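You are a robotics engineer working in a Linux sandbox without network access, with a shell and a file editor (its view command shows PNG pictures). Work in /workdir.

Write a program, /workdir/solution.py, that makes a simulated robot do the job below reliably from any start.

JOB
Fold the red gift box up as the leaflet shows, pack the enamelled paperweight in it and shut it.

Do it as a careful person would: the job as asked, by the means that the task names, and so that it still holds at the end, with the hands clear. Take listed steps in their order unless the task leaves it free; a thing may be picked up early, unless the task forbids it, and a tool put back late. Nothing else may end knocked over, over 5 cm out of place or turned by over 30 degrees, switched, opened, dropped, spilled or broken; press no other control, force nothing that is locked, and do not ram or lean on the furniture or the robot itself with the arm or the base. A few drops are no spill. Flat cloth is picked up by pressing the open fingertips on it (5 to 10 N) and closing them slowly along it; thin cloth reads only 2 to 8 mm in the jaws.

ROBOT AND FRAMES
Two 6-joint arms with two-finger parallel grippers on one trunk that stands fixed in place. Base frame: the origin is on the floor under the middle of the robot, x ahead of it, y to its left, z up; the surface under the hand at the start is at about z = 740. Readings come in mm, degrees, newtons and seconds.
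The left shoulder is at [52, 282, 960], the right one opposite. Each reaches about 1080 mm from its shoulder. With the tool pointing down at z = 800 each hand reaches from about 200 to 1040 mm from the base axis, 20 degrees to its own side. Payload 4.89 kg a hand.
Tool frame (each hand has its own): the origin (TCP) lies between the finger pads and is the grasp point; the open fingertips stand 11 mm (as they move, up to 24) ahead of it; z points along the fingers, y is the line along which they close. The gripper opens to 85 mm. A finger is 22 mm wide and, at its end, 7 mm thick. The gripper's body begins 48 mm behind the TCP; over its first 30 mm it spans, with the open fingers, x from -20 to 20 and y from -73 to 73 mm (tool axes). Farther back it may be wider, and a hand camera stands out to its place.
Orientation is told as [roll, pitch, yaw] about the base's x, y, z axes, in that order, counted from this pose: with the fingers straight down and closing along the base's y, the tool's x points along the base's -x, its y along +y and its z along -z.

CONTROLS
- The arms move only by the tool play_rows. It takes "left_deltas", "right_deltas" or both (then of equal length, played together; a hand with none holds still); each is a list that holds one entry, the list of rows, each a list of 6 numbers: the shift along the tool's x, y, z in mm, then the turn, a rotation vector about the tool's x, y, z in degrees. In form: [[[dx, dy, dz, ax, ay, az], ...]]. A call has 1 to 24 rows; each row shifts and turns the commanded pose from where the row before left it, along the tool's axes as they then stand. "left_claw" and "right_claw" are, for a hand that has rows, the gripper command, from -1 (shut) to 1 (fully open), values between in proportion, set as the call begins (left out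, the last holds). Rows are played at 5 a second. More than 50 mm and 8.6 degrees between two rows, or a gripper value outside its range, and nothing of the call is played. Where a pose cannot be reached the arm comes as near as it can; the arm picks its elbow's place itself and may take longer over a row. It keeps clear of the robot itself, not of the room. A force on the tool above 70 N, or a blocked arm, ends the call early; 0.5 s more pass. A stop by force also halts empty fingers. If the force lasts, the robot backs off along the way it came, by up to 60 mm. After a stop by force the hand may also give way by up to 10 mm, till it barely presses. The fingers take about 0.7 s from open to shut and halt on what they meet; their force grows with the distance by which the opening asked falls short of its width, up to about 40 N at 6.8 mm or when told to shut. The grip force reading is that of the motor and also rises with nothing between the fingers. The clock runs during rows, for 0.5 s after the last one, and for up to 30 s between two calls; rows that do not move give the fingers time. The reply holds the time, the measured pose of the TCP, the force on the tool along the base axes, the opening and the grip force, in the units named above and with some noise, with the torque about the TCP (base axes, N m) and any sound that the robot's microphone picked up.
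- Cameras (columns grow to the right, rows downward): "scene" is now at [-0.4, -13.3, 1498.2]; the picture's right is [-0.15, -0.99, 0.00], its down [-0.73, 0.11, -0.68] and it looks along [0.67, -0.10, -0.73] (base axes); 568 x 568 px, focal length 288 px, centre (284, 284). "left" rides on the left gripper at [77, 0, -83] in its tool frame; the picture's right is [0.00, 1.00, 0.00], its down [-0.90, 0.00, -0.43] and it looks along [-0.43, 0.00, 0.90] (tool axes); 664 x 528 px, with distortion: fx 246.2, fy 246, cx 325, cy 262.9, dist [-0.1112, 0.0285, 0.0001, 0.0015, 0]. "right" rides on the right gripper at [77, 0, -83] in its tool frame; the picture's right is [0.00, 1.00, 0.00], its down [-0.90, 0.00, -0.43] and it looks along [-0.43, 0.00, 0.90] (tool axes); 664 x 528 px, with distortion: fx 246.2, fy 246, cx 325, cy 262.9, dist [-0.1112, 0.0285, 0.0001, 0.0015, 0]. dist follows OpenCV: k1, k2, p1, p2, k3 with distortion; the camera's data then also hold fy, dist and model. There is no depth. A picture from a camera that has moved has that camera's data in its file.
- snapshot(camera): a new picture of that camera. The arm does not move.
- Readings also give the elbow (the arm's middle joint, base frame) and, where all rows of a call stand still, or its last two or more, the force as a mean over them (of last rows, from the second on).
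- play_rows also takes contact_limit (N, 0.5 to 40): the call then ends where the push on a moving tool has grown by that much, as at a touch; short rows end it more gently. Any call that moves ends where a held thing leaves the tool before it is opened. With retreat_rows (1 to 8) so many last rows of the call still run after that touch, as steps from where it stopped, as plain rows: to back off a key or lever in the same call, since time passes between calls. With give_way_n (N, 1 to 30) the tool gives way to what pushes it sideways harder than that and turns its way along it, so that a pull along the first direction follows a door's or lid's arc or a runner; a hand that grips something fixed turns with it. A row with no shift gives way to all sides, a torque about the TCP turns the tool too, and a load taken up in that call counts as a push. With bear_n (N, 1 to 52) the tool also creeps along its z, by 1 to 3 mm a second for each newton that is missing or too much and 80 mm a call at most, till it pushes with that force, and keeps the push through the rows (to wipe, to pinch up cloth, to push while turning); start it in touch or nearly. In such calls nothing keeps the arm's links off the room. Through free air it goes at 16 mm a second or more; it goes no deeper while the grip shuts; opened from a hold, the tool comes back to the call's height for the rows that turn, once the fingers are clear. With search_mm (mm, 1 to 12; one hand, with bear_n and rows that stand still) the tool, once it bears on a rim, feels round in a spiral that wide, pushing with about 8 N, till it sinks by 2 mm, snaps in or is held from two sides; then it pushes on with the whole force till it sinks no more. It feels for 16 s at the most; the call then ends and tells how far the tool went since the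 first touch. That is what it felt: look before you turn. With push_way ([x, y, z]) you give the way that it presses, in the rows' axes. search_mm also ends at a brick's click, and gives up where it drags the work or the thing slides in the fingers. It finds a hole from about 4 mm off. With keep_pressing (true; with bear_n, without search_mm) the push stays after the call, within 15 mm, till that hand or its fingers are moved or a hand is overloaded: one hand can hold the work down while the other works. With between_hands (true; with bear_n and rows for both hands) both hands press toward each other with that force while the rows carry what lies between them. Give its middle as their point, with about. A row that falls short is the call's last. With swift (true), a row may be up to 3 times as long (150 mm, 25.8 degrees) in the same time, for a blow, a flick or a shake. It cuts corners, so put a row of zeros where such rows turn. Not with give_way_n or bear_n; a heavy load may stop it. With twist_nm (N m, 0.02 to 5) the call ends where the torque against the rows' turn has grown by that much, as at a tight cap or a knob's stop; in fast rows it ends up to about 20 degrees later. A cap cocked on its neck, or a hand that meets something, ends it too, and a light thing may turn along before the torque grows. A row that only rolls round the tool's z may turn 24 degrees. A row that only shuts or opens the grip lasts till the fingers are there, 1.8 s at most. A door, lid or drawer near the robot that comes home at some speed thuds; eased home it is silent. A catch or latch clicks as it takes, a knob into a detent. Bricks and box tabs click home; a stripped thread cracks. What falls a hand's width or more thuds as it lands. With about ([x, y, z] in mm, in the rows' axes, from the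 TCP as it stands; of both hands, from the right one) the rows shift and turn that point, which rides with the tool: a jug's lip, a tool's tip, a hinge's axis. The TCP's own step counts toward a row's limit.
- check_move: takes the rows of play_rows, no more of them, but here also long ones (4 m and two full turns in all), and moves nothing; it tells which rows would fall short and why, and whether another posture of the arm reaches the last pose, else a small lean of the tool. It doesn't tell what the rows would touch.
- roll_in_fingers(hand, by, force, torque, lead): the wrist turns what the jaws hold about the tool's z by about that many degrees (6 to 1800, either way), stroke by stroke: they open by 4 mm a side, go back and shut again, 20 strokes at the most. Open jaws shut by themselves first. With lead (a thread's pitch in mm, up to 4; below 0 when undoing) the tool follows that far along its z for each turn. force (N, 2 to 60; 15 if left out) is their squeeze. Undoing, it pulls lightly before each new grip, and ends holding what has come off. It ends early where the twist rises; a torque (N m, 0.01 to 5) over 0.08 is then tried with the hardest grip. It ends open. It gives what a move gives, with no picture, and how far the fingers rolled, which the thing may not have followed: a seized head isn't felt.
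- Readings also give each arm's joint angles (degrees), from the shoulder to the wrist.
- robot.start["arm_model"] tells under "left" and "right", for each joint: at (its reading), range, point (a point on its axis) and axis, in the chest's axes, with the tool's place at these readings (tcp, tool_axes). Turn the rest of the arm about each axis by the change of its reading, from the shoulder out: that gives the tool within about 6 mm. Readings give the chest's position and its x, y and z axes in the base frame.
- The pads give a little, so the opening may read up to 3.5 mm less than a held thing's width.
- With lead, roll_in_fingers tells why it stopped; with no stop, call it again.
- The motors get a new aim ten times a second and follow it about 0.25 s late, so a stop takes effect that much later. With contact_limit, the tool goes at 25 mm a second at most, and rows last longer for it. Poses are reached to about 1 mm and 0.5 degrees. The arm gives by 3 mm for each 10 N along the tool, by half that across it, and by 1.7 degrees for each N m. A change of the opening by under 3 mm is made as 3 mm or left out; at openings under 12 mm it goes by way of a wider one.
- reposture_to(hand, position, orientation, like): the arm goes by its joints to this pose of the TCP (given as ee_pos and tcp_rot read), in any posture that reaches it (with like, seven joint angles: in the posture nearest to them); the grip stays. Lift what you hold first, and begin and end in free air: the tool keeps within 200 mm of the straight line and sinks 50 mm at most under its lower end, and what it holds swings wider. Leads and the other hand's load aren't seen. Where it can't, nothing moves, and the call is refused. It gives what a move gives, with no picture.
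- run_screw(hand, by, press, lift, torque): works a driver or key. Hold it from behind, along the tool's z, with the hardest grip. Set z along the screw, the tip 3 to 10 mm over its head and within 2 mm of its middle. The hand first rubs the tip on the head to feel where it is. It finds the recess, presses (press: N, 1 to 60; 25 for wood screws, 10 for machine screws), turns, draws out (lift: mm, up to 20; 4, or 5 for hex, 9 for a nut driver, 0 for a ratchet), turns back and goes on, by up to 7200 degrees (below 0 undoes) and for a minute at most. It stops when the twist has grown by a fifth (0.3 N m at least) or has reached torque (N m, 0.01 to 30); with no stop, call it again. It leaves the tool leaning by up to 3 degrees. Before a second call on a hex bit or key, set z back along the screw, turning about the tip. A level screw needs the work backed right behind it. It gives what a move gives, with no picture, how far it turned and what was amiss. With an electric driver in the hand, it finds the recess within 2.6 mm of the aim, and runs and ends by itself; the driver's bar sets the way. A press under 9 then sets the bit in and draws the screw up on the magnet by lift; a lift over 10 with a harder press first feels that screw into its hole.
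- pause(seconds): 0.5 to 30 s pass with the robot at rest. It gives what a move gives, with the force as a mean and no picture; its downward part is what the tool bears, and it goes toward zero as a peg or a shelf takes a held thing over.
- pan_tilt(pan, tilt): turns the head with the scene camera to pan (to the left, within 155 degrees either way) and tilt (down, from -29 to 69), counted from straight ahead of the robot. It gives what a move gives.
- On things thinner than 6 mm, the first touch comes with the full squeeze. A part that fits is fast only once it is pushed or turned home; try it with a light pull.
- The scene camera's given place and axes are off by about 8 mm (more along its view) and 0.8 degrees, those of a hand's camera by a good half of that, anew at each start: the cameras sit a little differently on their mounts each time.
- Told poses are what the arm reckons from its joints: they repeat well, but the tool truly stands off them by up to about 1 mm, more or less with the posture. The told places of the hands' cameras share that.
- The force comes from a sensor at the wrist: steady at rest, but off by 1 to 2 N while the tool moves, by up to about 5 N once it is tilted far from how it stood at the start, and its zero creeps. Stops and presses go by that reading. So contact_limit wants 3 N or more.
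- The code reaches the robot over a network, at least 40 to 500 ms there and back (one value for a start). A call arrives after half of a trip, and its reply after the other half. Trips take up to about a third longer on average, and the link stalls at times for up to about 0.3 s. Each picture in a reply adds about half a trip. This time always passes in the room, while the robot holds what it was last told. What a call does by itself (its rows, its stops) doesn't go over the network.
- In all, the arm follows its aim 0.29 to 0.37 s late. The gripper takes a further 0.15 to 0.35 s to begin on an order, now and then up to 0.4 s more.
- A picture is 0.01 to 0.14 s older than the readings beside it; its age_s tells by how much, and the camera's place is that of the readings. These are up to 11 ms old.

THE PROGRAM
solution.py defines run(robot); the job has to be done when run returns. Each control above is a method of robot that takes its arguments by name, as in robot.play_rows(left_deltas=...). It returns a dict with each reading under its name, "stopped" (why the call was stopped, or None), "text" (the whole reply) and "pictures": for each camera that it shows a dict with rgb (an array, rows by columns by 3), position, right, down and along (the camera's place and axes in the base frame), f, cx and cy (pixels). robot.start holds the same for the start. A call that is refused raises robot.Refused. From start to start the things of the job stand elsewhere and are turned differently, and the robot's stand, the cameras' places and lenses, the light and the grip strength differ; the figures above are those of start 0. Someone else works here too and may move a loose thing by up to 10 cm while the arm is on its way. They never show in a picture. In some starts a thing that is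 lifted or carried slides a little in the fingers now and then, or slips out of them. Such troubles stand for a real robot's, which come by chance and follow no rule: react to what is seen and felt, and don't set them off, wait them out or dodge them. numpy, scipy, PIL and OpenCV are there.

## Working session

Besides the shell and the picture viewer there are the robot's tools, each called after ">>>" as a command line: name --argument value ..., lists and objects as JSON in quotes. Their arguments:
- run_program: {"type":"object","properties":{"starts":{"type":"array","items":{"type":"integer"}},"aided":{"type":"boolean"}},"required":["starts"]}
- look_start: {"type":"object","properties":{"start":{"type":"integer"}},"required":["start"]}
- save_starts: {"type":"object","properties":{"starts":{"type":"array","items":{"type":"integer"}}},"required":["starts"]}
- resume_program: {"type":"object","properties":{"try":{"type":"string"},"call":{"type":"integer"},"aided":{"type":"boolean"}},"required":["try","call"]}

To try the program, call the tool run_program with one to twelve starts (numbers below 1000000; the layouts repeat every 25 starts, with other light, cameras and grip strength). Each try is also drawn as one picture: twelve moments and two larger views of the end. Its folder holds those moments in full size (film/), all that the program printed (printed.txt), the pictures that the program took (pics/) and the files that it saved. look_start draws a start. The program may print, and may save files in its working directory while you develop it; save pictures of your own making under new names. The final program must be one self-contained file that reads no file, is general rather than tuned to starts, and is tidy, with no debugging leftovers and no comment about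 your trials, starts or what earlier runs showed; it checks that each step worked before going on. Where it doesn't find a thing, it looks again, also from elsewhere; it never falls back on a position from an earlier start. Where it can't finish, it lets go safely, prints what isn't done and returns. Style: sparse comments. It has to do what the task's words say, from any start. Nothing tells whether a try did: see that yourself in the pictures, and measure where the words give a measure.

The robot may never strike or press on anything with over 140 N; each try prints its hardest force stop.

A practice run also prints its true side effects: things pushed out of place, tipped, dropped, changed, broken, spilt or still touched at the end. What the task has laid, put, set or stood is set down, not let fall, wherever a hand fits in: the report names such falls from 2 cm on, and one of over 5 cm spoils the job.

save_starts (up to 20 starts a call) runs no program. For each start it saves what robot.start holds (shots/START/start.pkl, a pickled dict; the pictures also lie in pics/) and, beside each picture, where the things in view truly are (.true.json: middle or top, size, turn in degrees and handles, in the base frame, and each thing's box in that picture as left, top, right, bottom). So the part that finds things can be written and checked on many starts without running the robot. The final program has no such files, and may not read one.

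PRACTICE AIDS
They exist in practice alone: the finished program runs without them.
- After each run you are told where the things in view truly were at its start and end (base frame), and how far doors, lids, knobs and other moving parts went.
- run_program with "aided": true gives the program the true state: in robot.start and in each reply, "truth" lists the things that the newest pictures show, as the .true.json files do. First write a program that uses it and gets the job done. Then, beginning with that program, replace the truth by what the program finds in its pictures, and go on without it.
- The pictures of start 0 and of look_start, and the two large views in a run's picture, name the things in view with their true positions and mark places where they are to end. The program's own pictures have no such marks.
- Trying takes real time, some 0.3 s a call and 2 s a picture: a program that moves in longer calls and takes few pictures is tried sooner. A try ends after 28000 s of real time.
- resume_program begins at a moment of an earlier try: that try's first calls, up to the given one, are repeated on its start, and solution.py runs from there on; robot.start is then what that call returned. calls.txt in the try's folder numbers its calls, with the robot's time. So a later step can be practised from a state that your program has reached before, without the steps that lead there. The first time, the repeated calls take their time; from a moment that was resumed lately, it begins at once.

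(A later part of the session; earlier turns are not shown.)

```bash
cd /workdir && cat src/c_scene.py src/d_arms.py
```

```text
class Table:
    """Where the table top is and what stands on it, from a scene picture."""

    STEP = 4.0
    XS, YS = np.arange(100, 1250, STEP), np.arange(-700, 700, STEP)

    def __init__(self, view, box):
        top = view.from_above(self.XS, self.YS) + 8
        grid = np.stack(np.meshgrid(self.XS, self.YS, indexing='ij'), -1)
        middle = box.world([0, 44, 0])[:2]
        red = np.uint8((top[..., 0] - top[..., 1]) / (top[..., 0] + top[..., 1] + 4) > RED)
        _, blobs = cv2.connectedComponents(cv2.morphologyEx(red, cv2.MORPH_CLOSE, np.ones((3, 3), np.uint8)))
        own = blobs[(np.linalg.norm(grid - middle, axis=-1) < 60) & (red > 0)]
        card = cv2.dilate(np.uint8(np.isin(blobs, own)), np.ones((5, 5), np.uint8)) > 0
        brightness = np.log(top[..., 1])
        self.inward, self.edge = self.front_edge(np.where(card, np.nan, brightness), middle)

        tint = cv2.GaussianBlur(np.log(top[..., 2]) - brightness, (0, 0), 1.0)
        depth, along = self.support(grid), (grid - middle) @ (self.inward[::-1] * [-1, 1])
        strip = ~card & (depth > 15) & (depth < 300) & (np.abs(along) < 450)
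        terms = np.clip(along / 450, -1, 1)[..., None] ** np.arange(3)
        wood = strip
        for _ in range(4):
            excess = tint - terms @ np.linalg.lstsq(terms[wood], tint[wood], rcond=None)[0]
            wood = strip & (np.abs(excess) < 0.06)
        things = np.uint8((excess > 0.11) & ~card & (depth > 20))
        things = cv2.morphologyEx(things, cv2.MORPH_OPEN, np.ones((3, 3), np.uint8))
        things = cv2.morphologyEx(things, cv2.MORPH_CLOSE, np.ones((9, 9), np.uint8))
        things[self.XS < BEAM] = 1
        self.room = self.STEP * (cv2.distanceTransform(1 - things, cv2.DIST_L2, 5)
                                 - cv2.distanceTransform(things, cv2.DIST_L2, 5))

    def pixels(self, points):
        return (points[..., 1::-1] - [self.YS[0], self.XS[0]]) / self.STEP

    def front_edge(self, brightness, middle):
        """The first long, straight step in brightness between the box and the robot."""
        depths, along = np.arange(10, 450, 2.0), np.arange(-400, 401, 8.0)
        bearings = np.arange(-60, 60.1, 0.5)
        steps = []
        for bearing in bearings:
            c, s = cs(bearing)
            lines = middle + depths[:, None, None] * [-c, -s] + along[:, None] * [-s, c]
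            values = sample(brightness, self.pixels(lines))
            steps.append(np.abs(np.nan_to_num(np.clip(values[:-4] - values[4:], -0.3, 0.3)).mean(1)))
        steps = np.array(steps)
        first = (steps.max(0)[:-10] > 0.65 * steps.max()).argmax()
        near = steps[:, first:first + 10] * 0.98 ** np.arange(10)
        k, d = np.unravel_index(near.argmax(), near.shape)
        inward = np.array(cs(bearings[k]))
        return inward, middle @ inward - depths[first + d + 2]

    def support(self, points):
        """How far points lie behind the table's front edge."""
        return points[..., :2] @ self.inward - self.edge

    def clearance(self, points):
        return sample(self.room, self.pixels(points), 0)


def find_weight(view, table, near, shift, tumbled=False):
    """The paperweight within a shift of near, told by its blue top or, if it may have tumbled, by its wood."""
    light = np.log(view.rgb + 12)
    blueness = np.clip(2 * light[..., 2] - light[..., 0] - light[..., 1], -0.8, None)
    # The robot's joint caps are blue too, but much paler.
    blueness[cv2.blur(np.float32((blueness > 0.3) & (view.rgb[..., 1] > 80)), (5, 5)) > 0.9] = -0.8
    brownness = np.clip(1.1 - 12 * np.abs(view.redness - 0.26) - 2 * (view.rgb[..., 1] < 25), -0.8, None, dtype=np.float32)

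    def best(lie, centre, shift, step, twists):
        likeness, (width, height) = np.minimum(blueness if lie == 'upright' else brownness, 0.6), Weight.FACES[lie]
        reach = np.arange(-shift - 90, shift + 91, step)
        grid = np.stack(np.meshgrid(reach, reach, [height], indexing='ij'), -1)[:, :, 0]
        found = []
        for twist in twists:
            place = centre.child(0, 0, twist)
            top = np.nan_to_num(sample(likeness, view.project(place.world(grid))), nan=-0.5)

            def patch(length, width, x=0, y=0):
                mean = cv2.blur(top, (2 * round(width / step / 2) + 1, 2 * round(length / step / 2) + 1))
                return np.roll(mean, (round(x / step), round(y / step)), (0, 1))
            around = [patch(120, 8, y=k * (width / 2 + 7)) for k in (-1, 1)] + [patch(8, width - 4, x=d) for d in (-68, 68)]
            scores = patch(120, width - 4) - (np.max(around, 0) + np.mean(around, 0)) / 2
            scores[(np.abs(grid[..., :2]).max(-1) > shift) | (table.support(place.world(grid)) < 0)] = -9
            found.append((scores.max(), place.child(*grid.reshape(-1, 3)[scores.argmax(), :2], 0)))
        return max(found, key=lambda item: item[0])

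    def credible(score, place, lie):
        if lie != 'upright':
            return score > 0.6
        top = np.pad(grid_of(np.arange(-58, 59, 2.0), np.arange(-15, 16, 2.0)), ((0, 0), (0, 1))) + [0, 0, 22]
        middling, bluest = np.percentile(sample(blueness, view.project(place.world(top)), 0), [50, 90])
        return score > 0.22 and (view.name == 'scene' or bluest > max(middling + 0.3, 0.2))

    lies = Weight.FACES if tumbled else ['upright']
    found = [(*best(lie, best(lie, near, shift, 4.0, range(0, 180, 6))[1], 8, 1.0, range(-6, 7)), lie) for lie in lies]
    found = [item for item in found if credible(*item)]
    if not found:
        return None
    _, place, lie = max(found, key=lambda item: item[0] * (1.5 if item[2] == 'upright' else 1))
    return Weight(*place.origin[:2], near.yaw + wrap(2 * (place.yaw - near.yaw)) / 2, near.origin[2], lie)


def read_angle(view, box, name):
    """The angle at which a panel's cut edge shows as a pale line on the card or as its rim; 0 if it does not show."""
    card = np.clip((view.redness - 0.15) / 0.25, 0, 1)
    # A wing's edge runs out from its hinge, so its direction tells more than its place.
    shifts = np.arange(-5, 5.1, 0.5) if 'wing' in name else [0]

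    def plainness(angle, start, end):
        points = box.world(on_panel(fold_frames({**box.angles, name: angle})[name], np.linspace(start, end, 24)))
        pixels = view.project(points)
        way = pixels[-1] - pixels[0]
        width = max(2.5, 3.5 * view.focal[0] / np.linalg.norm(points[12] - view.position))
        offsets = np.add.outer([0, width, -width], shifts)
        probes = pixels + offsets[..., None, None] * way[::-1] * [1, -1] / np.linalg.norm(way)
        line, *flanks = sample(view.redness, probes, 0).mean(-1)
        rim, *around = sample(card, probes, 0).mean(-1)
        return np.max(4 * np.maximum(np.min(flanks, 0) - line, 0) + (np.mean(around, 0) - rim) * ('ear' not in name))

    beside = ~card_mask(view, box, [other for other, panel in PANELS.items() if name not in (other, panel[0])])
    candidates, edge = np.arange(0, 126, 1.5), CUT_EDGES[name]
    masks = [card_mask(view, box.bent({name: angle}), [name]) for angle in candidates]
    area = max(mask.sum() for mask in masks) + 1
    scores = [sum(plainness(angle, *ends) for ends in zip(edge, edge[1:])) + view.evidence[mask & beside].sum() / area
              for angle, mask in zip(candidates, masks)]
    scores = np.convolve(scores, np.ones(3) / 3, 'same')
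    return candidates[scores.argmax()] if scores.max() > 0.1 else 0.0


# ---------------------------------------------------------------- moving

DOWN = np.diag([-1.0, 1.0, -1.0])
SHOULDER = np.array([60.0, 420.0, 960.0])


def tool_axes(pose):
    return turn([-pose[5], pose[4], 0]) @ turn([0, 0, pose[3] - 180]) @ DOWN


def pose_of(tip, camera, ahead):
    """The pose of a tool whose x and z axes are camera and ahead."""
    slant = np.linalg.norm(ahead[:2]) + 1e-9
    lean = -ahead[:2] / slant * np.degrees(np.arctan2(slant, -ahead[2]))
    x, y, _ = turn([lean[1], -lean[0], 0]) @ camera
    return np.r_[tip, np.degrees(np.arctan2(y, x)), lean]


def astride(panel, angles, x, y, off=0, tilt=0):
    """Box-frame pose of fingers that straddle a panel of the cover from above; tilt leans them toward its +x."""
    axes, shift = fold_frames(angles)[panel]
    c, s = cs(tilt)
    return pose_of(axes @ [x, y, off] + shift, axes @ [-c, s, 0], axes @ [-s, -c, 0])


def leaning(bearing, angle):
    """Camera bearing and lean of a tool whose top and camera point the same way."""
    c, s = cs(bearing)
    return bearing, angle * c, angle * s


def at_height(pose, z):
    return np.r_[pose[:2], TABLE + z, pose[3:]]


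def short_tips(opening):
    """How far open fingertips stand behind shut ones."""
    return np.interp(opening, [20, 43, 60, 72, 85], [0, 1, 3.7, 7, 13])


def upward(poses):
    lean = np.radians(poses[..., 4:])
    size = np.linalg.norm(lean, axis=-1, keepdims=True)
    return np.concatenate([lean * np.sinc(size / np.pi), np.cos(size)], -1)


def wrist(poses):
    return poses[..., :3] + 266 * upward(poses)


def posture(hand, poses):
    """Bearing of the arm's plane, and millimetres to spare before the arm is stretched out or folded up."""
    up = upward(poses)
    x, y, z = np.moveaxis(wrist(poses) - SHOULDER * [1, SIGN[hand], 1], -1, 0)
    radius = np.maximum(np.hypot(x, y), 134)
    bearing = np.arctan2(y, x) + SIGN[hand] * np.arcsin(133 / radius)
    tilt = np.arctan2(up[..., 0] * np.cos(bearing) + up[..., 1] * np.sin(bearing), up[..., 2])
    ahead = np.sqrt(radius ** 2 - 133 ** 2) - 100 * np.cos(tilt)
    stretch = np.hypot(ahead, z + 100 * np.sin(tilt))
    return np.degrees(bearing), np.min([805 - stretch, stretch - 160, radius - 285], 0)


def reach(hand, poses):
    """Millimetres to spare, the wrist's roll included."""
    bearing, spare = posture(hand, poses)
    return np.minimum(spare, 3 * (np.abs(wrap(poses[..., 3] - bearing)) - 12))


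def within_reach(hand, pose):
    """The pose, drawn toward the middle of the arm's range as far as need be."""
    pose = pose.copy()
    for _ in range(30):
        if posture(hand, pose)[1] < 5:
            pose[:2] += 0.04 * ([500, 150 * SIGN[hand]] - pose[:2])
    return pose


def unwound(hand, pose):
    return np.r_[pose[:3], wrap(pose[3], posture(hand, pose)[0]), pose[4:]]


def row_between(a, b):
    before, after = tool_axes(a), tool_axes(b)
    shift = b[:3] - a[:3] - TIP * (after[:, 2] - before[:, 2])
    return np.r_[shift @ before, Rotation.from_matrix(before.T @ after).as_rotvec(degrees=True)].tolist()


class Arms:
    """Moves the hands through poses as Place.pose gives them."""

    def __init__(self, robot):
        self.robot, self.now = robot, robot.start
        self.aim = {hand: self.measured(hand) for hand in SIGN}
        self.clicks = 0

    def measured(self, hand):
        axes = Rotation.from_euler('xyz', self.now[hand + '_tcp_rot'], degrees=True).as_matrix() @ DOWN
        return unwound(hand, pose_of(self.now[hand + '_ee_pos'] + TIP * axes[:, 2], axes[:, 0], axes[:, 2]))

    def force(self, hand):
        return np.array(self.now[hand + '_force'])

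    def width(self, hand):
        return self.now[hand + '_width']

    def note(self, reply):
        self.now = reply
        self.clicks += sum(line.count('click') for line in reply['text'].splitlines() if line.startswith('heard'))

    def pause(self, seconds):
        self.note(self.robot.pause(seconds=seconds))

    def check(self, hand, path):
        picks = [path[k] for k in np.unique(np.linspace(0, len(path) - 1, 25).round().astype(int))]
        rows = [row_between(a, b) for a, b in zip(picks, picks[1:])]
        verdict = self.robot.check_move(**{hand + '_deltas': [rows]})['text']
        if 'would fall short' in verdict:
            raise OutOfReach(verdict)

    def move(self, hand, *poses, step=45.0, opening=None, rest=0, carrying=False, **options):
        """Go straight from pose to pose; tells whether a contact limit ended the move."""
        path = [self.aim[hand]]
        for pose in poses:
            gap = unwound(hand, pose) - path[-1]
            count = max(np.linalg.norm(gap[:3]) / step, (abs(gap[3]) + np.linalg.norm(gap[4:])) / 8, 1)
            path += list(np.linspace(path[-1], path[-1] + gap, int(np.ceil(count)) + 1)[1:])
        if 'bear_n' not in options and np.linalg.norm(path[-1][:3] - path[0][:3]) > 100:
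            self.check(hand, path)
        path = path[1:] + path[-1:] * rest
        if opening is not None:
            options[hand + '_claw'] = opening / 42.5 - 1
        while path:
            part, path = path[:24], path[24:]
            rows = [row_between(a, b) for a, b in zip([self.aim[hand]] + part, part)]
            self.note(self.robot.play_rows(**{hand + '_deltas': [rows]}, **options))
            stopped, short = self.now['stopped'], re.search('.*out of reach.*', self.now['text'])
            self.aim[hand] = self.measured(hand) if stopped or short or 'bear_n' in options else part[-1]
            if short:
                raise OutOfReach(short.group())
            if stopped and 'held thing' in stopped and not carrying:
                # Card that springs off an open finger is reported like a dropped thing.
                row = re.search(r'row (\d+)', stopped)
                path = part[int(row.group(1)) - 1 if row else -1:] + path
                path.insert(0, (self.aim[hand] + path[0]) / 2)
            elif stopped and 'as was asked' in stopped:
                return True
            elif stopped:
                raise Trouble(stopped)
        return False

    def settle(self, hand, *poses, **options):
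        """A move that ends in free air, where the aim is tied to the measured pose again."""
        touched = self.move(hand, *poses, rest=1, **options)
        self.aim[hand] = self.measured(hand)
        return touched

    def grip(self, hand, opening):
        self.move(hand, rest=4, opening=opening)

    def rise(self, hand, height):
        if self.measured(hand)[2] < TABLE + height - 10:
            self.settle(hand, within_reach(hand, at_height(self.aim[hand], height)), step=30)

    def descend(self, hand, pose, careful_from=60):
        """Down to a pose that should be in free air, feeling the way over the last stretch."""
        self.move(hand, at_height(pose, max(careful_from, pose[2] - TABLE)))
        if self.settle(hand, pose, step=10, contact_limit=6):
            raise Trouble(f'the {hand} hand met something on its way down')

    def bear(self, hand, force, *poses, **options):
        down = (tool_axes(self.aim[hand]).T @ [0, 0, -1]).tolist()
        self.move(hand, *poses, rest=3, bear_n=force, push_way=down, **options)
```

```bash
cd /workdir && cat src/e_plan.py && sed -n 1,330p src/f_job.py
```

```text
# ---------------------------------------------------------------- planning

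Station = namedtuple('Station', 'worker hold spots')
AFTER_SIDES = ['front ear+', 'front ear-', 'back ear+', 'back ear-', 'front wall',
               'back wall', 'wing+', 'wing-', 'flap', 'pack', 'shut']
RAISED = {'back wall': 45, 'lid': 0}
MIDDLE = np.array([0.0, 44.0, 0.0])
MOST_YAW = 28


def tipped(end, angle, out=0):
    """Grip on a side wall while the tray is tipped up about its back crease."""
    y, z = turn([-angle, 0, 0])[1:, 1:] @ [-51.5 - 0.7 * out, 15.5 + 0.7 * out]
    return 91.5 * end, 56.5 + y, 1.5 + z + min(angle / 20, 1), 90, 0, angle - 45


def on_wing(name, angles, angle, y):
    s = ENDS[name[-1]]
    return astride(name, {**angles, name: angle}, 111 * s, y, tilt=s * min(angle / 3, 25))


def stations(task, yaw):
    """Ways to do a task: who works, where the other hand holds, and the worker's outermost poses."""
    kind, s = task.rstrip('+-'), ENDS.get(task[-1], 0)
    if kind == 'side':
        outward, ways = 90 - 90 * s, []
        for worker, k in SIGN.items():
            askew = k * wrap(yaw + outward - 180)
            if -92 < askew < 20:
                hold, azimuth = (-25 * s, 0, 0, *leaning(k * (0.35 * askew - 58) - yaw, 26)), outward
            elif abs(askew) > 180 - MOST_YAW:
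                hold, azimuth = (-35 * s, 0, 0, *leaning(outward - 135 * k, 31)), outward + 180
            else:
                continue
            ways.append(Station(worker, hold, [(152 * s, 0, 0, azimuth), (70 * s, 0, 12, azimuth)]))
        return ways
    if abs(wrap(yaw)) > MOST_YAW:
        return []
    if kind in ('front ear', 'back ear'):
        worker, k = (RIGHT, -1) if kind == 'front ear' else (LEFT, 1)
        spots = [(142 * s, 66 * k, 7, 180), (122 * s, 98 * k, 7, 180), (65 * s, 3 * k, 7, 180)]
        return [Station(worker, (0, -125 * k, 0, *leaning(-90 * k, 28)), spots + [(118 * s, 0, 25, 180)] * (k > 0))]
    if kind == 'back wall':
        return [Station(worker, None, [(0, -20, 0, 90), (120 * end, 0, 0, 90), tipped(end, 0), tipped(end, 97)])
                for worker in SIGN for end in (1, -1)]
    in_tray = (0, 10, 0, *leaning(-90, 35))
    if kind == 'wing':
        spots = [astride('lid', RAISED, 135 * s, y) for y in (230, 170)]
        return [Station(LEFT, in_tray, spots + [on_wing(task, RAISED, angle, 170) for angle in (35, 60, 128)])]
    return [{
        'front wall': Station(RIGHT, (0, 28, 0, *leaning(90, 28)), [(0, -165, 0, -90), (0, -33, 49, -90)]),
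        'flap': Station(LEFT, in_tray, [astride('flap', RAISED, 0, 270), astride('flap', {'back wall': 32, 'flap': 103}, 0, 220)]),
        'pack': Station(RIGHT, None, [(0, 0, 6, 180), (0, -140, 6, 180)]),
        'shut': Station(LEFT, (0, -58, 40, *leaning(-90, 30)), [(0, 230, 105, 180, 0, 35), (0, 30, 30, 180, 0, 35)]),
    }[kind]]


def leeway(table, station, origins, yaw):
    """Millimetres to spare in reach, room and support for a station, with the box at each origin."""
    place, shifts = Place(0, 0, yaw, TABLE), np.pad(origins, ((0, 0), (0, 4)))
    spare = []
    for hand, spot in [(station.worker, spot) for spot in station.spots] + [(OTHER[station.worker], station.hold)]:
        if spot is not None:
            pose = place.pose(*spot)
            spare += [reach(hand, pose + shifts), reach(hand, at_height(pose, HOVER) + shifts)]
            spare += [table.clearance(pose + shifts) - 22, wrist(pose + shifts)[:, 1] - WALL]
            if spot is station.hold:
                spare.append(table.support(pose + shifts) - 42)
    return np.min(spare + [table.support(origins) - 70], 0)


def best_leeway(table, task, origins, yaw):
    return np.max([leeway(table, way, origins, yaw) for way in stations(task, yaw)]
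                  + [np.full(len(origins), -500.0)], 0)


def footprint(angles):
    """Points round and within the patch of table that the box covers."""
    frames = fold_frames(angles)
    points = np.vstack([on_panel(frames[name], rim) for name, (rim, _) in RIMS.items()])[:, :2]
    rim = along_outline(cv2.convexHull(np.float32(points))[:, 0], 25.0)[0]
    return np.pad(np.vstack([rim, 0.6 * rim[::2], 0.2 * rim[::4]]), ((0, 0), (0, 1)))


def room_for(table, outline, origins, yaw):
    return table.clearance(origins[:, None] + Place(0, 0, yaw, 0).world(outline)[:, :2]).min(1)


def choose_place(table, box, urgent, later, yaws, margin):
    """The place that best suits the urgent tasks and, after them, the later ones."""
    origins, outline = grid_of(np.arange(320, 880, 8.0), np.arange(-180, 380, 10.0)), footprint(box.angles)
    found = []
    for yaw in yaws:
        spare = [best_leeway(table, task, origins, yaw) for task in urgent + later]
        first = np.min(spare[:len(urgent)] + [room_for(table, outline, origins, yaw) - 7 + margin], 0)
        scores = (2 * np.minimum(first, margin + 8) + np.minimum(np.min(spare + [first], 0), margin + 28)
                  - 0.02 * np.linalg.norm(origins - box.origin[:2], axis=1) - 0.3 * abs(yaw))
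        found.append((scores.max(), Place(*origins[scores.argmax()], yaw, TABLE)))
    return max(found, key=lambda item: item[0])[1]


def plan_carry(table, box, goal, ends, height):
    """Hand, grip and way for taking the box by a raised side: shift, turn about its middle, shift."""
    twist = wrap(goal.yaw - box.yaw)
    vias, outline = grid_of(np.arange(300, 900, 12.0), np.arange(-174, 400, 14.0)), footprint(box.angles)
    first, last = box.world(MIDDLE)[:2], goal.world(MIDDLE)[:2]
    legs = ([(first + (vias - first) * t, box.yaw) for t in np.arange(1, 7) / 6]
            + [(vias, box.yaw + t) for t in np.linspace(0, twist, int(abs(twist) / 8) + 2)[1:]]
            + [(vias + (last - vias) * t, box.yaw + twist) for t in np.arange(1, 7) / 6])
    legs = [(middles - Place(0, 0, yaw, 0).world(MIDDLE)[:2], middles, yaw) for middles, yaw in legs]
    cost = 0.3 * (np.linalg.norm(vias - first, axis=1) + np.linalg.norm(vias - last, axis=1))
    for origins, middles, yaw in legs:
        cost += np.maximum(20 - room_for(table, outline, origins, yaw), 0) ** 2
        cost += np.maximum(55 - table.support(middles), 0) ** 2
    found = []
    for hand in SIGN:
        for end in ends:
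            x = ENDS[end] * (91.5 + (height + 14) / np.tan(np.radians(box.angles['side' + end])))
            grip = (x, 0, height, 90 if twist < 0 else 270)
            total = cost.copy()
            for origins, _, yaw in legs + [(box.origin[None, :2], None, box.yaw)]:
                poses = Place(0, 0, yaw, TABLE).pose(*grip) + np.pad(origins, ((0, 0), (0, 4)))
                total += 20 * np.maximum(10 - reach(hand, poses), 0) ** 2 + np.maximum(50 - table.clearance(poses), 0) ** 2
            way = [Place(*origins[total.argmin()], yaw, TABLE) for origins, _, yaw in legs]
            found.append((total.min() - 0.01 * reach(hand, box.pose(*grip)), hand, grip, way))
    return min(found, key=lambda item: item[0])[1:]


def choose_grip(weight, goal):
    """Hand, grip on the paperweight and its way round at the goal; a far one is taken with the tool leaning back."""
    found = []
    for lean in (0, 12, 24, 32, 40):
        for hand in SIGN:
            for azimuth in (0, 180):
                grip = (0, 0, 4 + 11 * cs(lean)[1], azimuth, -lean * cs(azimuth)[0], 0)
                for flip in (0, 180):
                    poses = np.array([unwound(hand, at_height(place.pose(*grip), z))
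                                      for place in (weight, goal.child(0, 0, flip)) for z in (4, HOVER)])
                    score = (5 * min(reach(hand, poses).min(), 5) - lean - 20 * (hand == LEFT)
                             - 0.02 * (abs(poses[0, 3] - poses[2, 3]) + abs(poses[2, 3] - 180)))
                    found.append((score, hand, grip, flip))
    return max(found, key=lambda item: item[0])[1:]


# ---------------------------------------------------------------- the job

ROLL = ('front wall', 'wall top', 'inner wall')


class Job:
    def __init__(self, robot):
        self.robot, self.arms = robot, Arms(robot)
        self.mounts = {name: np.zeros(6) for name in MOUNT_ERROR}
        self.box = self.table = self.pin = None
        self.done = []
        self.floor = {hand: 0.0 for hand in SIGN}
        self.height, self.margin, self.dropped = HOVER, 2, False

    def agenda(self):
        sides = ['side-', 'side+'] if not self.box or abs(wrap(self.box.yaw)) < 90 else ['side+', 'side-']
        return [task for task in ['find'] + sides + AFTER_SIDES if task not in self.done]

    def do(self, task):
        kind = task.rstrip('+-')
        if kind == 'find':
            self.find()
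        else:
            self.make_room()
            {'side': self.fold_side, 'front ear': self.fold_ear, 'back ear': self.fold_ear, 'front wall': self.roll_front,
             'back wall': self.raise_back, 'wing': self.fold_wing, 'flap': self.fold_flap,
             'pack': self.pack, 'shut': self.shut}[kind](task)
        self.done.append(task)

    # ---- looking

    def view(self, camera):
        return View(camera, self.robot.snapshot(camera=camera)['pictures'][camera], self.mounts[camera])

    def outlooks(self):
        """Views of the table, each from somewhere else."""
        self.park()
        yield self.view('scene')
        pan, tilt = self.robot.start['head pan, tilt']
        for aside in (25, -25):
            self.robot.pan_tilt(pan=pan + aside, tilt=tilt)
            view = self.view('scene')
            self.robot.pan_tilt(pan=pan, tilt=tilt)
            yield view
        for hand, k in SIGN.items():
            self.arms.settle(hand, np.array([600, 100 * k, TABLE + 320, 180, -10, 0]), opening=85)
            view = self.view(hand)
            self.park()
            yield view

    def locate(self, view, shift=128, twist=40):
        """The box in a view, sought ever farther from where it was; None if too little of it shows."""
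        def fits(box):
            hits, share = agreement(view, box)
            return hits >= 28 and share > 0.75

        near = [fit_box([view], self.box, spans=spans) for spans in ((5, 3, 2), (12, 6, 3, 2), (16, 12, 8, 5, 3, 2))]
        found = list(filter(fits, near)) or list(filter(fits, [search_box(view, self.box, shift, twist)]))
        return best_fit(view, found) if found else None

    def look(self, hand, tolerance=20):
        """Correct the box's place with a hand's camera; while it is pinned, a poor view may pass."""
        view = self.view(hand)
        seen = self.locate(view)
        if seen:
            expected, self.box = self.box, seen
            if seen.gap(expected) > tolerance:
                raise Trouble('the box has moved')
        elif self.pin is None:
            raise Trouble('the box is not seen where it should be')
        return view

    def survey(self):
        for view in self.outlooks():
            seen = self.locate(view) or self.locate(view, 200, 180)
            if seen:
                self.box = seen
                if self.agenda()[0] not in ('pack', 'shut'):
                    self.table = Table(view if view.name == 'scene' else self.view('scene'), seen)
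                return
        raise Trouble('the box is not to be seen')

    def find(self):
        """Find the blank, and use its known outline to calibrate all three cameras."""
        for mount in self.mounts.values():
            mount[:] = 0
        self.box = next(filter(None, (find_blank(view) for view in self.outlooks())), None)
        if not self.box:
            raise Trouble('the blank is not to be seen')
        scene, views = self.view('scene'), []
        rough = fit_box([scene], self.box)
        for hand, k in SIGN.items():
            for offset in [(-20, 90 * k, 130, *leaning(90 * k, 20)), (-10, 0, 140, 180, 0, 0),
                           (-50, -70 * k, 160, -90 * k, 0, 0), (-90, 20 * k, 180, 180, -15, 0)]:
                self.arms.settle(hand, within_reach(hand, np.r_[self.box.world(MIDDLE), 0, 0, 0] + offset), opening=85)
                views.append(self.view(hand))
                self.box = search_box(views[-1], self.box, 64, 5)
            self.park()
        scene.mount[:3] = scene.axes @ (self.box.world(MIDDLE) - rough.world(MIDDLE))
        self.box = fit_box(views + [scene], self.box, calibrate=True, spans=(16, 10, 6, 3, 2))
        if min(agreement(view, self.box)[1] for view in views + [scene]) < 0.85:
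            raise Trouble('the views of the blank disagree')
        self.table = Table(scene, self.box)

    # ---- getting about

    def lift_clear(self, hand):
        arms, self.pin = self.arms, None
        if 1.5 < arms.width(hand) < 8:
            arms.grip(hand, 30)
        pose = arms.aim[hand]
        if arms.width(hand) > 8 and np.linalg.norm(pose[4:]) > 20 and pose[2] < TABLE + self.height - 10:
            arms.move(hand, within_reach(hand, pose - np.r_[50 * tool_axes(pose)[:, 2], 0, 0, 0]))
        arms.rise(hand, self.height)

    def let_go(self):
        for hand in sorted(SIGN, key=lambda hand: -self.arms.measured(hand)[2]):
            self.lift_clear(hand)

    def retire(self, hand, aside=ASIDE, height=290):
        self.lift_clear(hand)
        spot = within_reach(hand, np.array([430, aside * SIGN[hand], TABLE + height, 180 - 60 * SIGN[hand], 0, 0]))
        if np.linalg.norm(self.arms.aim[hand][:3] - spot[:3]) > 20:
            clear = within_reach(hand, self.arms.aim[hand] + [0, 0, 20, 0, 0, 0])
            self.arms.settle(hand, clear, at_height(spot, max(clear[2] - TABLE, height)), spot)

    def park(self):
        """Both hands out of the scene camera's way; one that the other blocks goes second."""
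        hands = sorted(SIGN, key=lambda hand: SIGN[hand] * self.arms.aim[hand][1])
        with suppress(OutOfReach):
            self.let_go()
            self.retire(hands[0])
        for hand in hands[::-1]:
            self.retire(hand)

    def step_aside(self, hand, *places, gap=290):
        """Take a hand out of the other's way, to its own side of the box and of these places."""
        k = SIGN[hand]
        aside = gap + max(k * place.world(MIDDLE)[1] for place in (self.box, *places))
        if k * self.arms.aim[hand][1] > aside - 20:
            self.lift_clear(hand)
        elif hand == RIGHT and aside > ASIDE:
            self.retire(hand)
        else:
            self.retire(hand, aside, self.height + 20)

    def hover(self, hand, spot, opening=0):
        self.arms.rise(hand, self.height)
        if self.pin is None:
            self.step_aside(OTHER[hand])
        self.arms.settle(hand, at_height(self.box.pose(*spot), self.height), opening=opening)
        return self.look(hand)

    def hold(self, hand, spot, force):
        """Pin the card with shut fingertips; the push stays while the other hand works."""
        self.hover(hand, spot)
        pose = self.box.pose(*spot)
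        self.arms.descend(hand, pose + [0, 0, 16, 0, 0, 0])
        before = self.arms.force(hand)
        self.arms.move(hand, pose + [0, 0, 9, 0, 0, 0], step=4)
        self.arms.bear(hand, force, keep_pressing=True)
        strain = (self.arms.force(hand) - before)[:2]
        self.arms.bear(hand, force, self.arms.aim[hand] + np.r_[0.25 * strain, 0, 0, 0, 0], keep_pressing=True)
        if (self.arms.force(hand) - before)[2] < force / 2 or abs(self.arms.measured(hand)[2] - pose[2] - 6) > 7:
            raise Trouble('the holding hand found no firm card')

    def pinch(self, hand, pose, what):
        if self.arms.settle(hand, pose, step=10, contact_limit=6):
            raise Trouble(f'the fingers landed on the {what}')
        self.arms.grip(hand, 0)
        if not 1.5 < self.arms.width(hand) < 8:
            self.arms.grip(hand, 30)
            raise Trouble(f'the fingers missed the {what}')

    def take_station(self, task, force=40, opening=0):
        """Set one hand to hold the box and the other over its work; returns the station and the worker's view."""
        station = max(stations(task, self.box.yaw),
                      key=lambda way: leeway(self.table, way, self.box.origin[None, :2], self.box.yaw)[0])
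        if station.hold is None:
            self.let_go()
            self.step_aside(OTHER[station.worker], gap=450)
        elif self.pin is None or not np.allclose(self.pin, station.hold, atol=3):
            self.let_go()
            self.hold(OTHER[station.worker], station.hold, force)
            self.pin = station.hold
        return station, self.hover(station.worker, station.spots[0], opening)

    # ---- moving the box to where both hands reach it

    def make_room(self):
        tasks = self.agenda()
        count = 2 if tasks[0] == 'pack' and not self.dropped else 1
        urgent, later = tasks[:count], tasks[count:]

        def spare(place):
            return min(best_leeway(self.table, task, place.origin[None, :2], place.yaw)[0] for task in urgent)

        for _ in range(5):
            if spare(self.box) >= self.margin:
                return
            ends = [end for end in ENDS if 'side' + end in self.done]
            if ends:
                goal = choose_place(self.table, self.box, urgent, later, range(-20, 21, 5), self.margin)
            else:
                goal = choose_place(self.table, self.box, urgent, [], [self.box.yaw], self.margin)
            if spare(goal) < spare(self.box) + 5:
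                break
            self.let_go()
            if ends:
                self.carry(goal, ends)
            else:
                self.slide(goal)
        if spare(self.box) < -15:
            raise Trouble('there is no room to work')

    def slide(self, goal):
        """Draw the flat blank toward a place with a fingertip; it follows only part of the way."""
        shift = self.box.local(goal.origin)
        way = shift / np.linalg.norm(shift)
        start = MIDDLE + 25 * way
        finish = start + min(np.linalg.norm(shift) / 0.6, 90) * way
        hand, tool = max(((hand, leaning(180 - 50 * k - self.box.yaw, lean)) for hand, k in SIGN.items() for lean in (0, 25)),
                         key=lambda option: min(reach(option[0], self.box.pose(*p, *option[1])) for p in (start, finish)))
        self.hold(hand, (*start, *tool), 12)
        self.arms.bear(hand, 12, self.arms.aim[hand] + np.r_[self.box.axes @ (finish - start), 0, 0, 0], step=8)
        self.arms.rise(hand, self.height)
        self.box = self.box.moved(self.box.child(*0.6 * (finish - start)[:2], 0))
        self.look(hand, tolerance=np.inf)

    def carry(self, goal, ends):
        hand, grip, way = plan_carry(self.table, self.box, goal, ends, 28 if 'pack' in self.done else 14)
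        self.step_aside(OTHER[hand], *way, gap=330)
        self.hover(hand, grip, opening=30)
        self.arms.descend(hand, self.box.pose(*grip))
        self.arms.grip(hand, 0)
        if not 1.5 < self.arms.width(hand) < 8:
            self.arms.grip(hand, 30)
            raise Trouble('the fingers missed the side wall')
        try:
            blocked = self.arms.move(hand, *(place.pose(*grip) + [0, 0, 1.5, 0, 0, 0] for place in [self.box] + way),
                                     step=15, carrying=True, contact_limit=12)
        finally:
            x, y, _, azimuth, _, _ = self.arms.measured(hand)
            self.box = self.box.moved(Place(x, y, azimuth - grip[3], TABLE).child(-grip[0], 0, 0))
            self.arms.grip(hand, 30)
        if blocked:
            raise Trouble('the box met something')
        self.arms.rise(hand, self.height)
        self.look(hand, tolerance=60)

    # ---- folding

    def lift_edge(self, hand, at, length, push, top):
        """Press a fingertip against a flat panel's cut edge and lift the panel by friction.

        at(u, z) is the pose with the finger's face u out from the hinge and its end z above the table."""
        arms = self.arms
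        outward = at(1, 0)[:3] - at(0, 0)[:3]

        def height():
            return arms.measured(hand)[2] - TABLE

        arms.descend(hand, at(length + 6, 4.5))
        free = arms.force(hand)
        arms.move(hand, at(length + 6, -1.8), step=1, rest=2)
        if (arms.force(hand) - free)[2] > 2.5:
            self.floor[hand] = height()
        skim = self.floor[hand] + 0.9
        u, z, pressure, retakes = length + 2, skim + 0.3, 0.0, 3
        arms.move(hand, at(length + 6, z), at(u, z), step=3, rest=1)
        while pressure < push - 1.5:
            if u < length - 14:
                arms.move(hand, at(u + 3, 8), at(length + 7, 8))
                raise Trouble('the fingertip found no edge')
            if pressure > 2.5 and height() > skim + 0.45 and retakes:
                u, retakes = u + 0.3 * pressure + 0.7, retakes - 1
            else:
                u -= np.clip(0.3 * (push - pressure), 0.5, 2)
            z += np.clip(0.7 * (skim - height()), -0.6, 0.6)
            arms.move(hand, at(u, z), rest=1)
            pressure = (arms.force(hand) - free) @ outward
        hinge = u + 0.3 * pressure - length
        arms.move(hand, *(at(hinge + (length - 0.3 * push) * c + 1.2 * s, z + (length - 0.4 * push) * s + 1.2 * (1 - c))
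                          for c, s in map(cs, np.arange(3.5, top + 0.1, 3.5))), step=4)
        lifted = np.linalg.norm(arms.force(hand) - free) > 4
        c, s = cs(top)
        arms.move(hand, at(length * c + 8, length * s + 8), at(length + 7, length * s + 8))
        if not lifted:
            raise Trouble('the edge slipped off the fingertip')

    def check_angles(self, hand, least):
        """Look at panels that were just bent; each has to stand at its least angle or more."""
        self.box.loose.update(least)
        view = self.look(hand)
        for name in least:
            angle = read_angle(view, self.box, name)
            if angle < least[name]:
                raise Trouble(f'the {name} stands at only {angle:.0f} degrees')
            self.box.angles[name] = angle
            self.box.loose.discard(name)

    def fold_side(self, name):
        """Bend a side far over, so that it springs back upright."""
        station, view = self.take_station(name)
        hand, (x, y, outward) = station.worker, PANELS[name][1]
        hinge, length, radius = self.box.child(x, y, outward), 43.3, 34

        def at(u, z):
            return hinge.pose(u + 11, 0, z, station.spots[0][3] - outward)

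        def against(angle):
            c, s = cs(angle)
            if angle <= 90:
                return at((length - 1) * c + s, max(1.4 + (length - 1) * (s - 1) + radius, 2))
            return at(radius * c + 1.35 * s, 1.4 + radius * s - 1.35 * c)

        angle = read_angle(view, self.box, name) if name in self.box.loose else 0
        ears = [ear + name[-1] for ear in ('front ear', 'back ear')]
        self.box.loose.update(ears + [name])
        if angle < 35:
            self.lift_edge(hand, at, length, 15, 50)
        if angle < 80:
            over = 154 if angle < 70 else 154 + 0.7 * (87 - angle)
            self.arms.move(hand, at(length + 7, 40), at(length + 7, 4))
            self.arms.move(hand, *map(against, np.arange(over, 13, -7.5)[::-1]), rest=2)
            self.arms.pause(10)
            self.arms.move(hand, *map(against, np.arange(over, 64, -15)))
        self.box.angles.update({name: 87, **dict.fromkeys(ears, -19)})
```

```bash
cd /workdir && sed -n 331,720p src/f_job.py
```

```text
        self.arms.rise(hand, self.height)
        self.check_angles(hand, {name: 78})

    def fold_ear(self, name):
        hand = self.take_station(name)[0].worker
        s, k, side = ENDS[name[-1]], SIGN[hand], 'side' + name[-1]

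        def at(x, y, z=7):
            return self.box.pose(s * x, k * y, z, 180)

        self.arms.descend(hand, at(142, 66))
        self.box.loose.add(name)
        # Halfway the finger slides upward, which lifts the ear's corner over the slots in the base.
        sweep = [(132, 75), (122, 82), (112, 95), (100, 105), (85, 104), (70, 97), (58, 87), (52, 77),
                 (55, 68, 14), (58, 60, 21), (58, 53, 21), (57, 44, 14), (60, 35), (67.5, 28.7)]
        if self.arms.move(hand, *(at(*p) for p in sweep), rest=2, contact_limit=12):
            self.arms.move(hand, self.arms.aim[hand] + np.r_[self.box.axes @ [0, 10 * k, 5], 0, 0, 0], step=4)
            raise Trouble('it caught on something')
        self.arms.pause(4)
        self.arms.move(hand, at(54, 33), at(42, 41), at(38, 41), step=15)
        self.box.angles[name] = 90
        self.arms.rise(hand, self.height)
        self.check_angles(hand, {side: 65, name: 72})
        if hand == LEFT and self.box.angles[side] < 86:
            outside = self.box.pose(s * 120, 0, 25, 180)
            self.arms.move(hand, at_height(outside, self.height))
            self.arms.descend(hand, outside)
            self.arms.move(hand, self.box.pose(s * 102.5, 0, 25, 180), step=10, rest=8)
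            self.arms.move(hand, outside, step=10)
            self.arms.rise(hand, self.height)
            self.check_angles(hand, {side: 75})

    def roll_front(self, task):
        """Raise the front wall, roll it over the ears and press its tabs home."""
        arms, hand = self.arms, self.take_station(task)[0].worker

        def face(y, z):
            return self.box.pose(0, y - 11, z, -90)

        def inner_tip(y, z):
            c, s = cs(25)
            return self.box.pose(0, y - 21 * c, z - 21 * s - 1, 180, 0, -25)

        def outer_tip(y, opening, lean=0):
            c, s = cs(lean)
            return self.box.pose(0, y + opening / 2 * c, 9 + opening / 2 * s - short_tips(opening), 180, 0, -lean)

        self.box.loose.add(task)
        if 'front wall' not in self.box.angles:
            self.lift_edge(hand, lambda u, z: face(-92.5 - u, z), 55, 13, 46)
            arms.move(hand, face(-154.5, 4), rest=1)
            arms.move(hand, *(face(*p) for p in [(-144, 3), (-141, 12), (-130, 29), (-116, 46), (-98.5, 60), (-82.5, 67),
                                                 (-62, 71), (-45, 72), (-33, 69), (-25, 60), (-22, 49)]), step=6, rest=4)
            arms.move(hand, face(-34, 75), face(-69, 76), face(-114, 70), step=20)
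            self.box.angles.update(zip(ROLL, (42, 41, 2)))
            arms.clicks = 0
        arms.settle(hand, inner_tip(-125, 66), opening=42)
        arms.move(hand, *(inner_tip(*p) for p in [(-95, 66), (-75, 70), (-52, 72), (-36, 66), (-22, 51), (-17, 40), (-17, 28)]),
                  step=6, rest=2)
        for opening, lean in [(38, 10), (32, 0), (25, 0)]:
            arms.move(hand, outer_tip(-58, opening, lean), step=5, opening=opening, rest=2)
        for _ in range(8):
            width = arms.width(hand)
            if width < 10.5:
                break
            arms.move(hand, outer_tip(-58.5, max(width - 6, 8)), step=3, opening=max(width - 12, 0), rest=4)
        arms.move(hand, outer_tip(-68, 30), opening=30, rest=3)
        arms.rise(hand, 70)
        for x in (0, 50, -50):
            arms.settle(hand, self.box.pose(x, -52, 62, 180), opening=0)
            arms.move(hand, self.box.pose(x, -52, 48, 180), self.box.pose(x, -52, 39, 180), step=3, rest=3)
            arms.rise(hand, 62)
            if arms.clicks >= 2:
                break
        else:
            raise Trouble('the tabs did not click home')
        self.box.angles.update(zip(ROLL, (90, 88, 92)))
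        self.box.angles.update({kind + end: 90 for kind in ('side', 'front ear') for end in ENDS})
        self.box.loose.discard(task)
        arms.rise(hand, self.height)
        self.look(hand)

    def see_cover(self, hand, spot=(-30, 235, 0, 180)):
        """Find how back wall and lid have come to rest."""
        self.box.loose.add('back wall')
        view = self.hover(hand, spot, 85)
        self.box.loose.discard('back wall')
        self.box = match_cover(view, self.box)
        return view

    def raise_back(self, task):
        """Tip the tray up onto its back wall and set it down again; the cover comes halfway up with it."""
        arms, station = self.arms, self.take_station(task)[0]
        hand, end = station.worker, np.sign(station.spots[1][0])

        def at(angle, out=0):
            return self.box.pose(*tipped(end, angle, out))

        arms.settle(hand, at(0, 110), at(0, 60), opening=30)
        self.pinch(hand, at(0), 'side wall')
        self.box.loose.add(task)
        self.height = 180
        arms.move(hand, *map(at, np.linspace(0, 97, 20)), rest=1, carrying=True)
        arms.pause(5)
        arms.move(hand, *map(at, np.linspace(97, 0, 20)), rest=1, carrying=True)
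        arms.grip(hand, 30)
        arms.move(hand, at(0, 70))
        self.box.angles.update(RAISED)
        self.see_cover(LEFT)
        if self.box.angles['back wall'] < 35:
            raise Trouble('the cover sank back')

    def fold_wing(self, name):
        """Twist a wing inward between the fingers, then squeeze it against the lid."""
        arms, hand, s = self.arms, self.take_station(name, 48, 85)[0].worker, ENDS[name[-1]]

        def at(angle, y=170):
            return self.box.pose(*on_wing(name, self.box.angles, angle, y))

        def on_lid(x, off, y=172):
            return self.box.pose(*astride('lid', self.box.angles, s * x, y, off))

        angle = 0
        if name in self.box.loose:
            arms.move(hand, on_lid(66, 20, 260), opening=70, rest=2)
            angle = read_angle(self.look(hand), self.box, name)
        self.box.loose.add(name)
        if angle < 50:
            arms.settle(hand, at(angle, 215), opening=50)
            self.pinch(hand, at(angle), 'wing')
            arms.move(hand, *map(at, np.linspace(angle, 128, 17)), rest=5)
            arms.move(hand, *map(at, range(120, 63, -8)))
            arms.grip(hand, 24)
            arms.move(hand, at(64, 225))
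        if angle < 85:
            arms.settle(hand, on_lid(130, -2, 225), on_lid(130, -2), opening=40)
            arms.move(hand, on_lid(86, -2), step=8, rest=1)
            arms.grip(hand, 20)
            arms.move(hand, on_lid(80, 8.5), on_lid(62, 8.5), step=5, rest=1)
            squeeze = 14.5 if angle < 70 else 12.0
            arms.move(hand, on_lid(62, squeeze / 2 - 1.5), step=2, opening=squeeze, rest=3)
            arms.pause(3)
            arms.move(hand, on_lid(66, 20), step=5, opening=70, rest=2)
            arms.move(hand, on_lid(66, 20, 260), rest=1)
        self.box.angles[name] = 90
        self.check_angles(hand, {name: 82})

    def fold_flap(self, name):
        """Pinch the flap and turn it about its crease. It is left underbent: its spring keeps the lid shut."""
        arms, hand = self.arms, self.take_station(name, 48, 85)[0].worker
        bend = read_angle(self.see_cover(hand), self.box, name) if name in self.box.loose else 0
        rest = np.array([self.box.angles['back wall'], self.box.angles['lid']])

        def on_flap(angle, y=219.5):
            wall, lid = rest + (np.array([32, 0]) - rest) * max(angle - 50, 0) / 53
            return self.box.pose(*astride(name, {'back wall': wall, 'lid': lid, name: angle}, 0, y))

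        self.box.loose.add(name)
        if bend < 45:
            arms.settle(hand, on_flap(bend, 260), opening=50)
            self.pinch(hand, on_flap(bend), name)
            arms.move(hand, *map(on_flap, np.linspace(bend, 103, 16)), rest=1)
            arms.pause(5)
            arms.move(hand, *map(on_flap, np.linspace(103, 55, 8)), rest=1)
            arms.grip(hand, 30)
            arms.move(hand, on_flap(55, 270))
        self.box.angles[name] = 57
        if read_angle(self.see_cover(hand), self.box, name) < 35:
            raise Trouble('the flap sprang back')
        self.box.loose.discard(name)

    # ---- packing

    def floor_at(self, place):
        """Height of what lies under a place: the bottom of the box or the table."""
        return TABLE + CARD * (np.abs(self.box.local(place.origin)[:2]) < [91, 54]).all()

    def seek_weight(self):
        """Look in and before the box, then everywhere; what the scene camera shows is checked from above."""
        view = self.hover(RIGHT, (0, -40, 0, 180), opening=75)
        weight = find_weight(view, self.table, self.box.child(0, -90, 0), 140, self.dropped)
        if weight:
            return weight
        for view in self.outlooks():
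            weight = find_weight(view, self.table, Place(650, 0, 0, TABLE), 520)
            if weight and view.name == 'scene':
                x, y, _ = weight.origin
                hand, above = LEFT if y > 50 else RIGHT, np.array([x - 50, np.clip(y, -ASIDE, ASIDE), TABLE + 300, 180, 0, 0])
                self.arms.settle(hand, within_reach(hand, above), opening=75)
                weight = find_weight(self.view(hand), self.table, weight, 150)
            if weight:
                return weight
            self.park()
        raise Trouble('the paperweight is not to be seen')

    def pack(self, task):
        """Lay the paperweight before the box, look at both again, then lift it in."""
        moved = None
        for _ in range(9):
            weight, moved = moved or self.seek_weight(), None
            ends = self.box.local(weight.world([[65, 0, 0], [-65, 0, 0]]))[:, :2]
            (x, y), flat = ends.mean(0), weight.lie != 'on edge'
            if flat and (np.abs(ends - [0, 5]) < [78, 22]).all():
                return
            if self.floor_at(weight) > TABLE or (flat and (np.abs(ends - [0, -135]) < [160, 35]).all()):
                goal = self.box.child(0, 1, 0)
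            elif abs(x) < 110 and -100 < y < 0:
                self.carry(self.box.child(0, 130 + y, 0), ENDS)
                continue
            else:
                goal = max((self.box.child(x, -140, 0) for x in (0, 30, 60)),
                           key=lambda place: min(self.table.support(place.origin), self.table.clearance(place.origin) - 30, 50))
            hand, grip, flip = choose_grip(weight, goal)
            seen = self.home_in(hand, weight, grip)
            if seen and seen.gap(weight) < 40:
                self.shift_weight(hand, grip, seen, goal, flip)
            else:
                moved = seen
        raise Trouble('the paperweight does not come to lie in the box')

    def home_in(self, hand, weight, grip):
        """Come down on the paperweight look by look, as long as it stays; returns where it was last seen."""
        arms, seen = self.arms, weight
        self.step_aside(OTHER[hand], weight, gap=350)
        arms.rise(hand, self.height)
        arms.move(hand, within_reach(hand, at_height(weight.pose(*grip), self.height)))
        for height in (HOVER, 60, 45):
            arms.settle(hand, at_height(seen.pose(*grip), max(height, 41 + grip[2])), opening=75)
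            seen.origin[2] = self.floor_at(seen)
            seen = find_weight(self.view(hand), self.table, seen, 130, self.dropped)
            if not seen or seen.gap(weight) >= 40:
                break
        return seen

    def pick(self, hand, weight, grip):
        arms = self.arms
        width = 22 if weight.lie == 'on edge' else 42
        arms.move(hand, at_height(weight.pose(*grip), 48), opening=width + 22, rest=1)
        arms.descend(hand, weight.pose(*grip), careful_from=48)
        arms.grip(hand, 0)
        if abs(arms.width(hand) - width) > 5:
            arms.grip(hand, width + 22)
            raise Trouble('the fingers missed the paperweight')

    def shift_weight(self, hand, grip, weight, goal, flip):
        """Carry the paperweight just above the table, and higher only across the front wall."""
        arms = self.arms
        self.pick(hand, weight, grip)
        # One that has rolled off the front wall stands with its enamel away from it.
        enamel = (weight.lie == 'on edge') * (1 if weight.origin[2] > TABLE else -1)
        goal, opening = goal.child(0, 16 * enamel, flip), arms.width(hand) + 14
        goal.origin[2] = self.floor_at(goal)
        start, end = weight.pose(*grip), goal.pose(*grip)
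        (x, y, _), (x2, y2, _) = self.box.local([weight.origin, goal.origin])
        if goal.origin[2] > weight.origin[2]:
            way = [(x, y, 12)] * 2 + [(x2, -104, 12)] + [(x2, -100, 47)] * 2 + [(x2, -88, 51)] * 2 + [(x2, -15, 51), (x2, y2, 38)]
        else:
            way = [(x, y, 12), (x, min(y, y2), 12), (x2, y2, 12)]
        way = [np.r_[self.box.world(np.add(spot, [0, 0, grip[2]])), (start if k < 2 else end)[3:]] for k, spot in enumerate(way)]
        try:
            arms.move(hand, *way, step=20, carrying=True)
            self.lower(hand, end[2])
        except Trouble:
            self.dropped = True
            if arms.width(hand) > opening - 18:
                nearest = np.argmin([np.linalg.norm((pose - arms.aim[hand])[:2]) for pose in way[::-1]])
                arms.move(hand, *way[::-1][nearest:], step=20, carrying=True)
                self.lower(hand, start[2])
            raise
        finally:
            arms.grip(hand, opening)
        if enamel:
            top = end + [0, 0, 31, 0, 0, 0]
            arms.move(hand, top, top, top - np.r_[self.box.axes @ [0, 32 * enamel, 0], 0, 0, 0], step=8, rest=2)
        arms.rise(hand, 110)

    def lower(self, hand, z):
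        arms = self.arms
        for limit in (4, 6, 8):
            if arms.width(hand) < 15:
                raise Trouble('the paperweight slipped out')
            arms.move(hand, at_height(arms.aim[hand], z - TABLE - 3), step=5, contact_limit=limit, carrying=True)
            if arms.measured(hand)[2] < z + 4:
                break
        if arms.measured(hand)[2] > z + 17:
            raise Trouble('something is in the way of the paperweight')

    # ---- shutting

    def cover_finger(self, y, z):
        """Left hand, open and leaning: its upper finger at (y, z), its lower one behind the back wall."""
        (c, s), short = cs(35), short_tips(60)
        return self.box.pose(0, y + 33.5 * c - short * s, z - 33.5 * s - short * c, 180, 0, 35)

    def ajar(self, angle):
        c, s = cs(angle)
        return self.cover_finger(6.5, 41 + 50 * s / c + (1.35 + 3.5 * abs(cs(angle - 35)[1])) / c)

    def swing_cover(self):
        def on_lid(wall, lid, out, clear=0):
            (c, s), (c2, s2) = cs(wall), cs(wall + lid)
            off = clear + 1.35 + 3.5 * abs(cs(145 - wall - lid)[1])
            return self.cover_finger(56.5 + 43.1 * c + out * c2 + off * s2, 1.35 + 43.1 * s + out * s2 - off * c2)

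        wall, lid = self.box.angles['back wall'], self.box.angles['lid']
        self.arms.settle(LEFT, on_lid(wall, lid, 120, 50), on_lid(wall, lid, 88, 20), opening=60)
        path = [(wall, lid, 88), (60, 13, 88), (75, 15, 88), (88, 17, 88), (90, 30, 80), (90, 43, 62)]
        self.arms.move(LEFT, *(on_lid(max(w, wall), max(a, lid), out) for w, a, out in path), self.ajar(42), step=10, rest=1)

    def tuck_flap(self):
        """Push the flap in behind the front wall while the lid comes down; tells whether it stayed there."""
        arms = self.arms

        def face(y, z):
            return self.box.pose(0, y - 10.9, z - 1.5, -90, 0, -8)

        arms.settle(RIGHT, face(-85, 66), step=15)
        arms.move(LEFT, self.ajar(30), step=6, rest=1)
        arms.move(RIGHT, *(face(*p) for p in [(-70, 66), (-66, 63), (-62, 58), (-56, 54), (-50, 52), (-43.5, 51.5)]), step=4, rest=1)
        arms.move(LEFT, *map(self.ajar, (25, 20, 16, 12)), step=2, rest=2)
        arms.move(RIGHT, face(-56, 54), face(-62, 90), step=10)
        arms.move(RIGHT, self.box.pose(0, -62, 105, 180))
        view = self.view(RIGHT)
        lines = self.box.world([[(x, y, 45) for y in range(-85, -45)] for x in (-88, -60, -40, -20)])
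        corner, *middle = (sample(view.redness, view.project(lines)) > RED).argmax(1)
        return np.median(middle) > corner - 5

    def shut(self, task):
        """The left hand swings the cover over, the right tucks the flap in and presses the lid down."""
        arms = self.arms
        self.take_station(task, force=25)
        self.swing_cover()
        self.pin = None
        arms.settle(RIGHT, self.box.pose(0, -70, 62, *leaning(-90, 30)), step=15)
        for _ in range(3):
            if self.box.angles['back wall'] + self.box.angles['lid'] > 160 or self.tuck_flap():
                break
            arms.move(RIGHT, self.box.pose(0, -110, 105, -90, 0, -8))
            arms.move(LEFT, self.ajar(42), step=6)
        else:
            self.leave_cover(42)
            raise Trouble('the flap will not go in')
        arms.move(LEFT, self.ajar(8), step=2)
        arms.settle(RIGHT, self.box.pose(0, -62, 105, -90, 0, -8), self.box.pose(0, -38, 70, -90, 0, -8))
        arms.move(RIGHT, self.box.pose(0, -36, 48, -90, 0, -8), step=3, rest=3)
        arms.move(RIGHT, self.box.pose(0, -38, 60, -90, 0, -8), self.box.pose(0, -80, 130, -90, 0, -8), step=15)
        self.box.angles['flap'] = 90
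        self.leave_cover(8)
        if self.box.angles['back wall'] + self.box.angles['lid'] < 174:
            self.box.angles['flap'] = 50
            raise Trouble('the lid stands open')

    def leave_cover(self, angle):
        """Take the left hand off the lid and see where that comes to rest."""
        for y, z, step in ((8, 8, 5), (120, 110, 20)):
            self.arms.move(LEFT, self.ajar(angle) + np.r_[self.box.axes @ [0, y, z], 0, 0, 0], step=step)
        self.arms.rise(LEFT, self.height)
        self.arms.pause(3)
        self.see_cover(RIGHT, (-70, -40, 0, 180))


def run(robot):
    job = Job(robot)
    failures = []
    while job.agenda():
        task = job.agenda()[0]
        try:
            if failures[-1:] == [task] and task != 'find':
                job.survey()
            job.do(task)
        except (Trouble, robot.Refused) as trouble:
            print(f'{task}: {trouble}')
            failures.append(task)
            job.margin += 15 * isinstance(trouble, OutOfReach)
            if failures.count(task) > 4:
                print('Not done:', ', '.join(job.agenda()))
                break
    try:
        job.park()
    except (Trouble, robot.Refused) as trouble:
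        print(f'The hands could not be parked: {trouble}')
```

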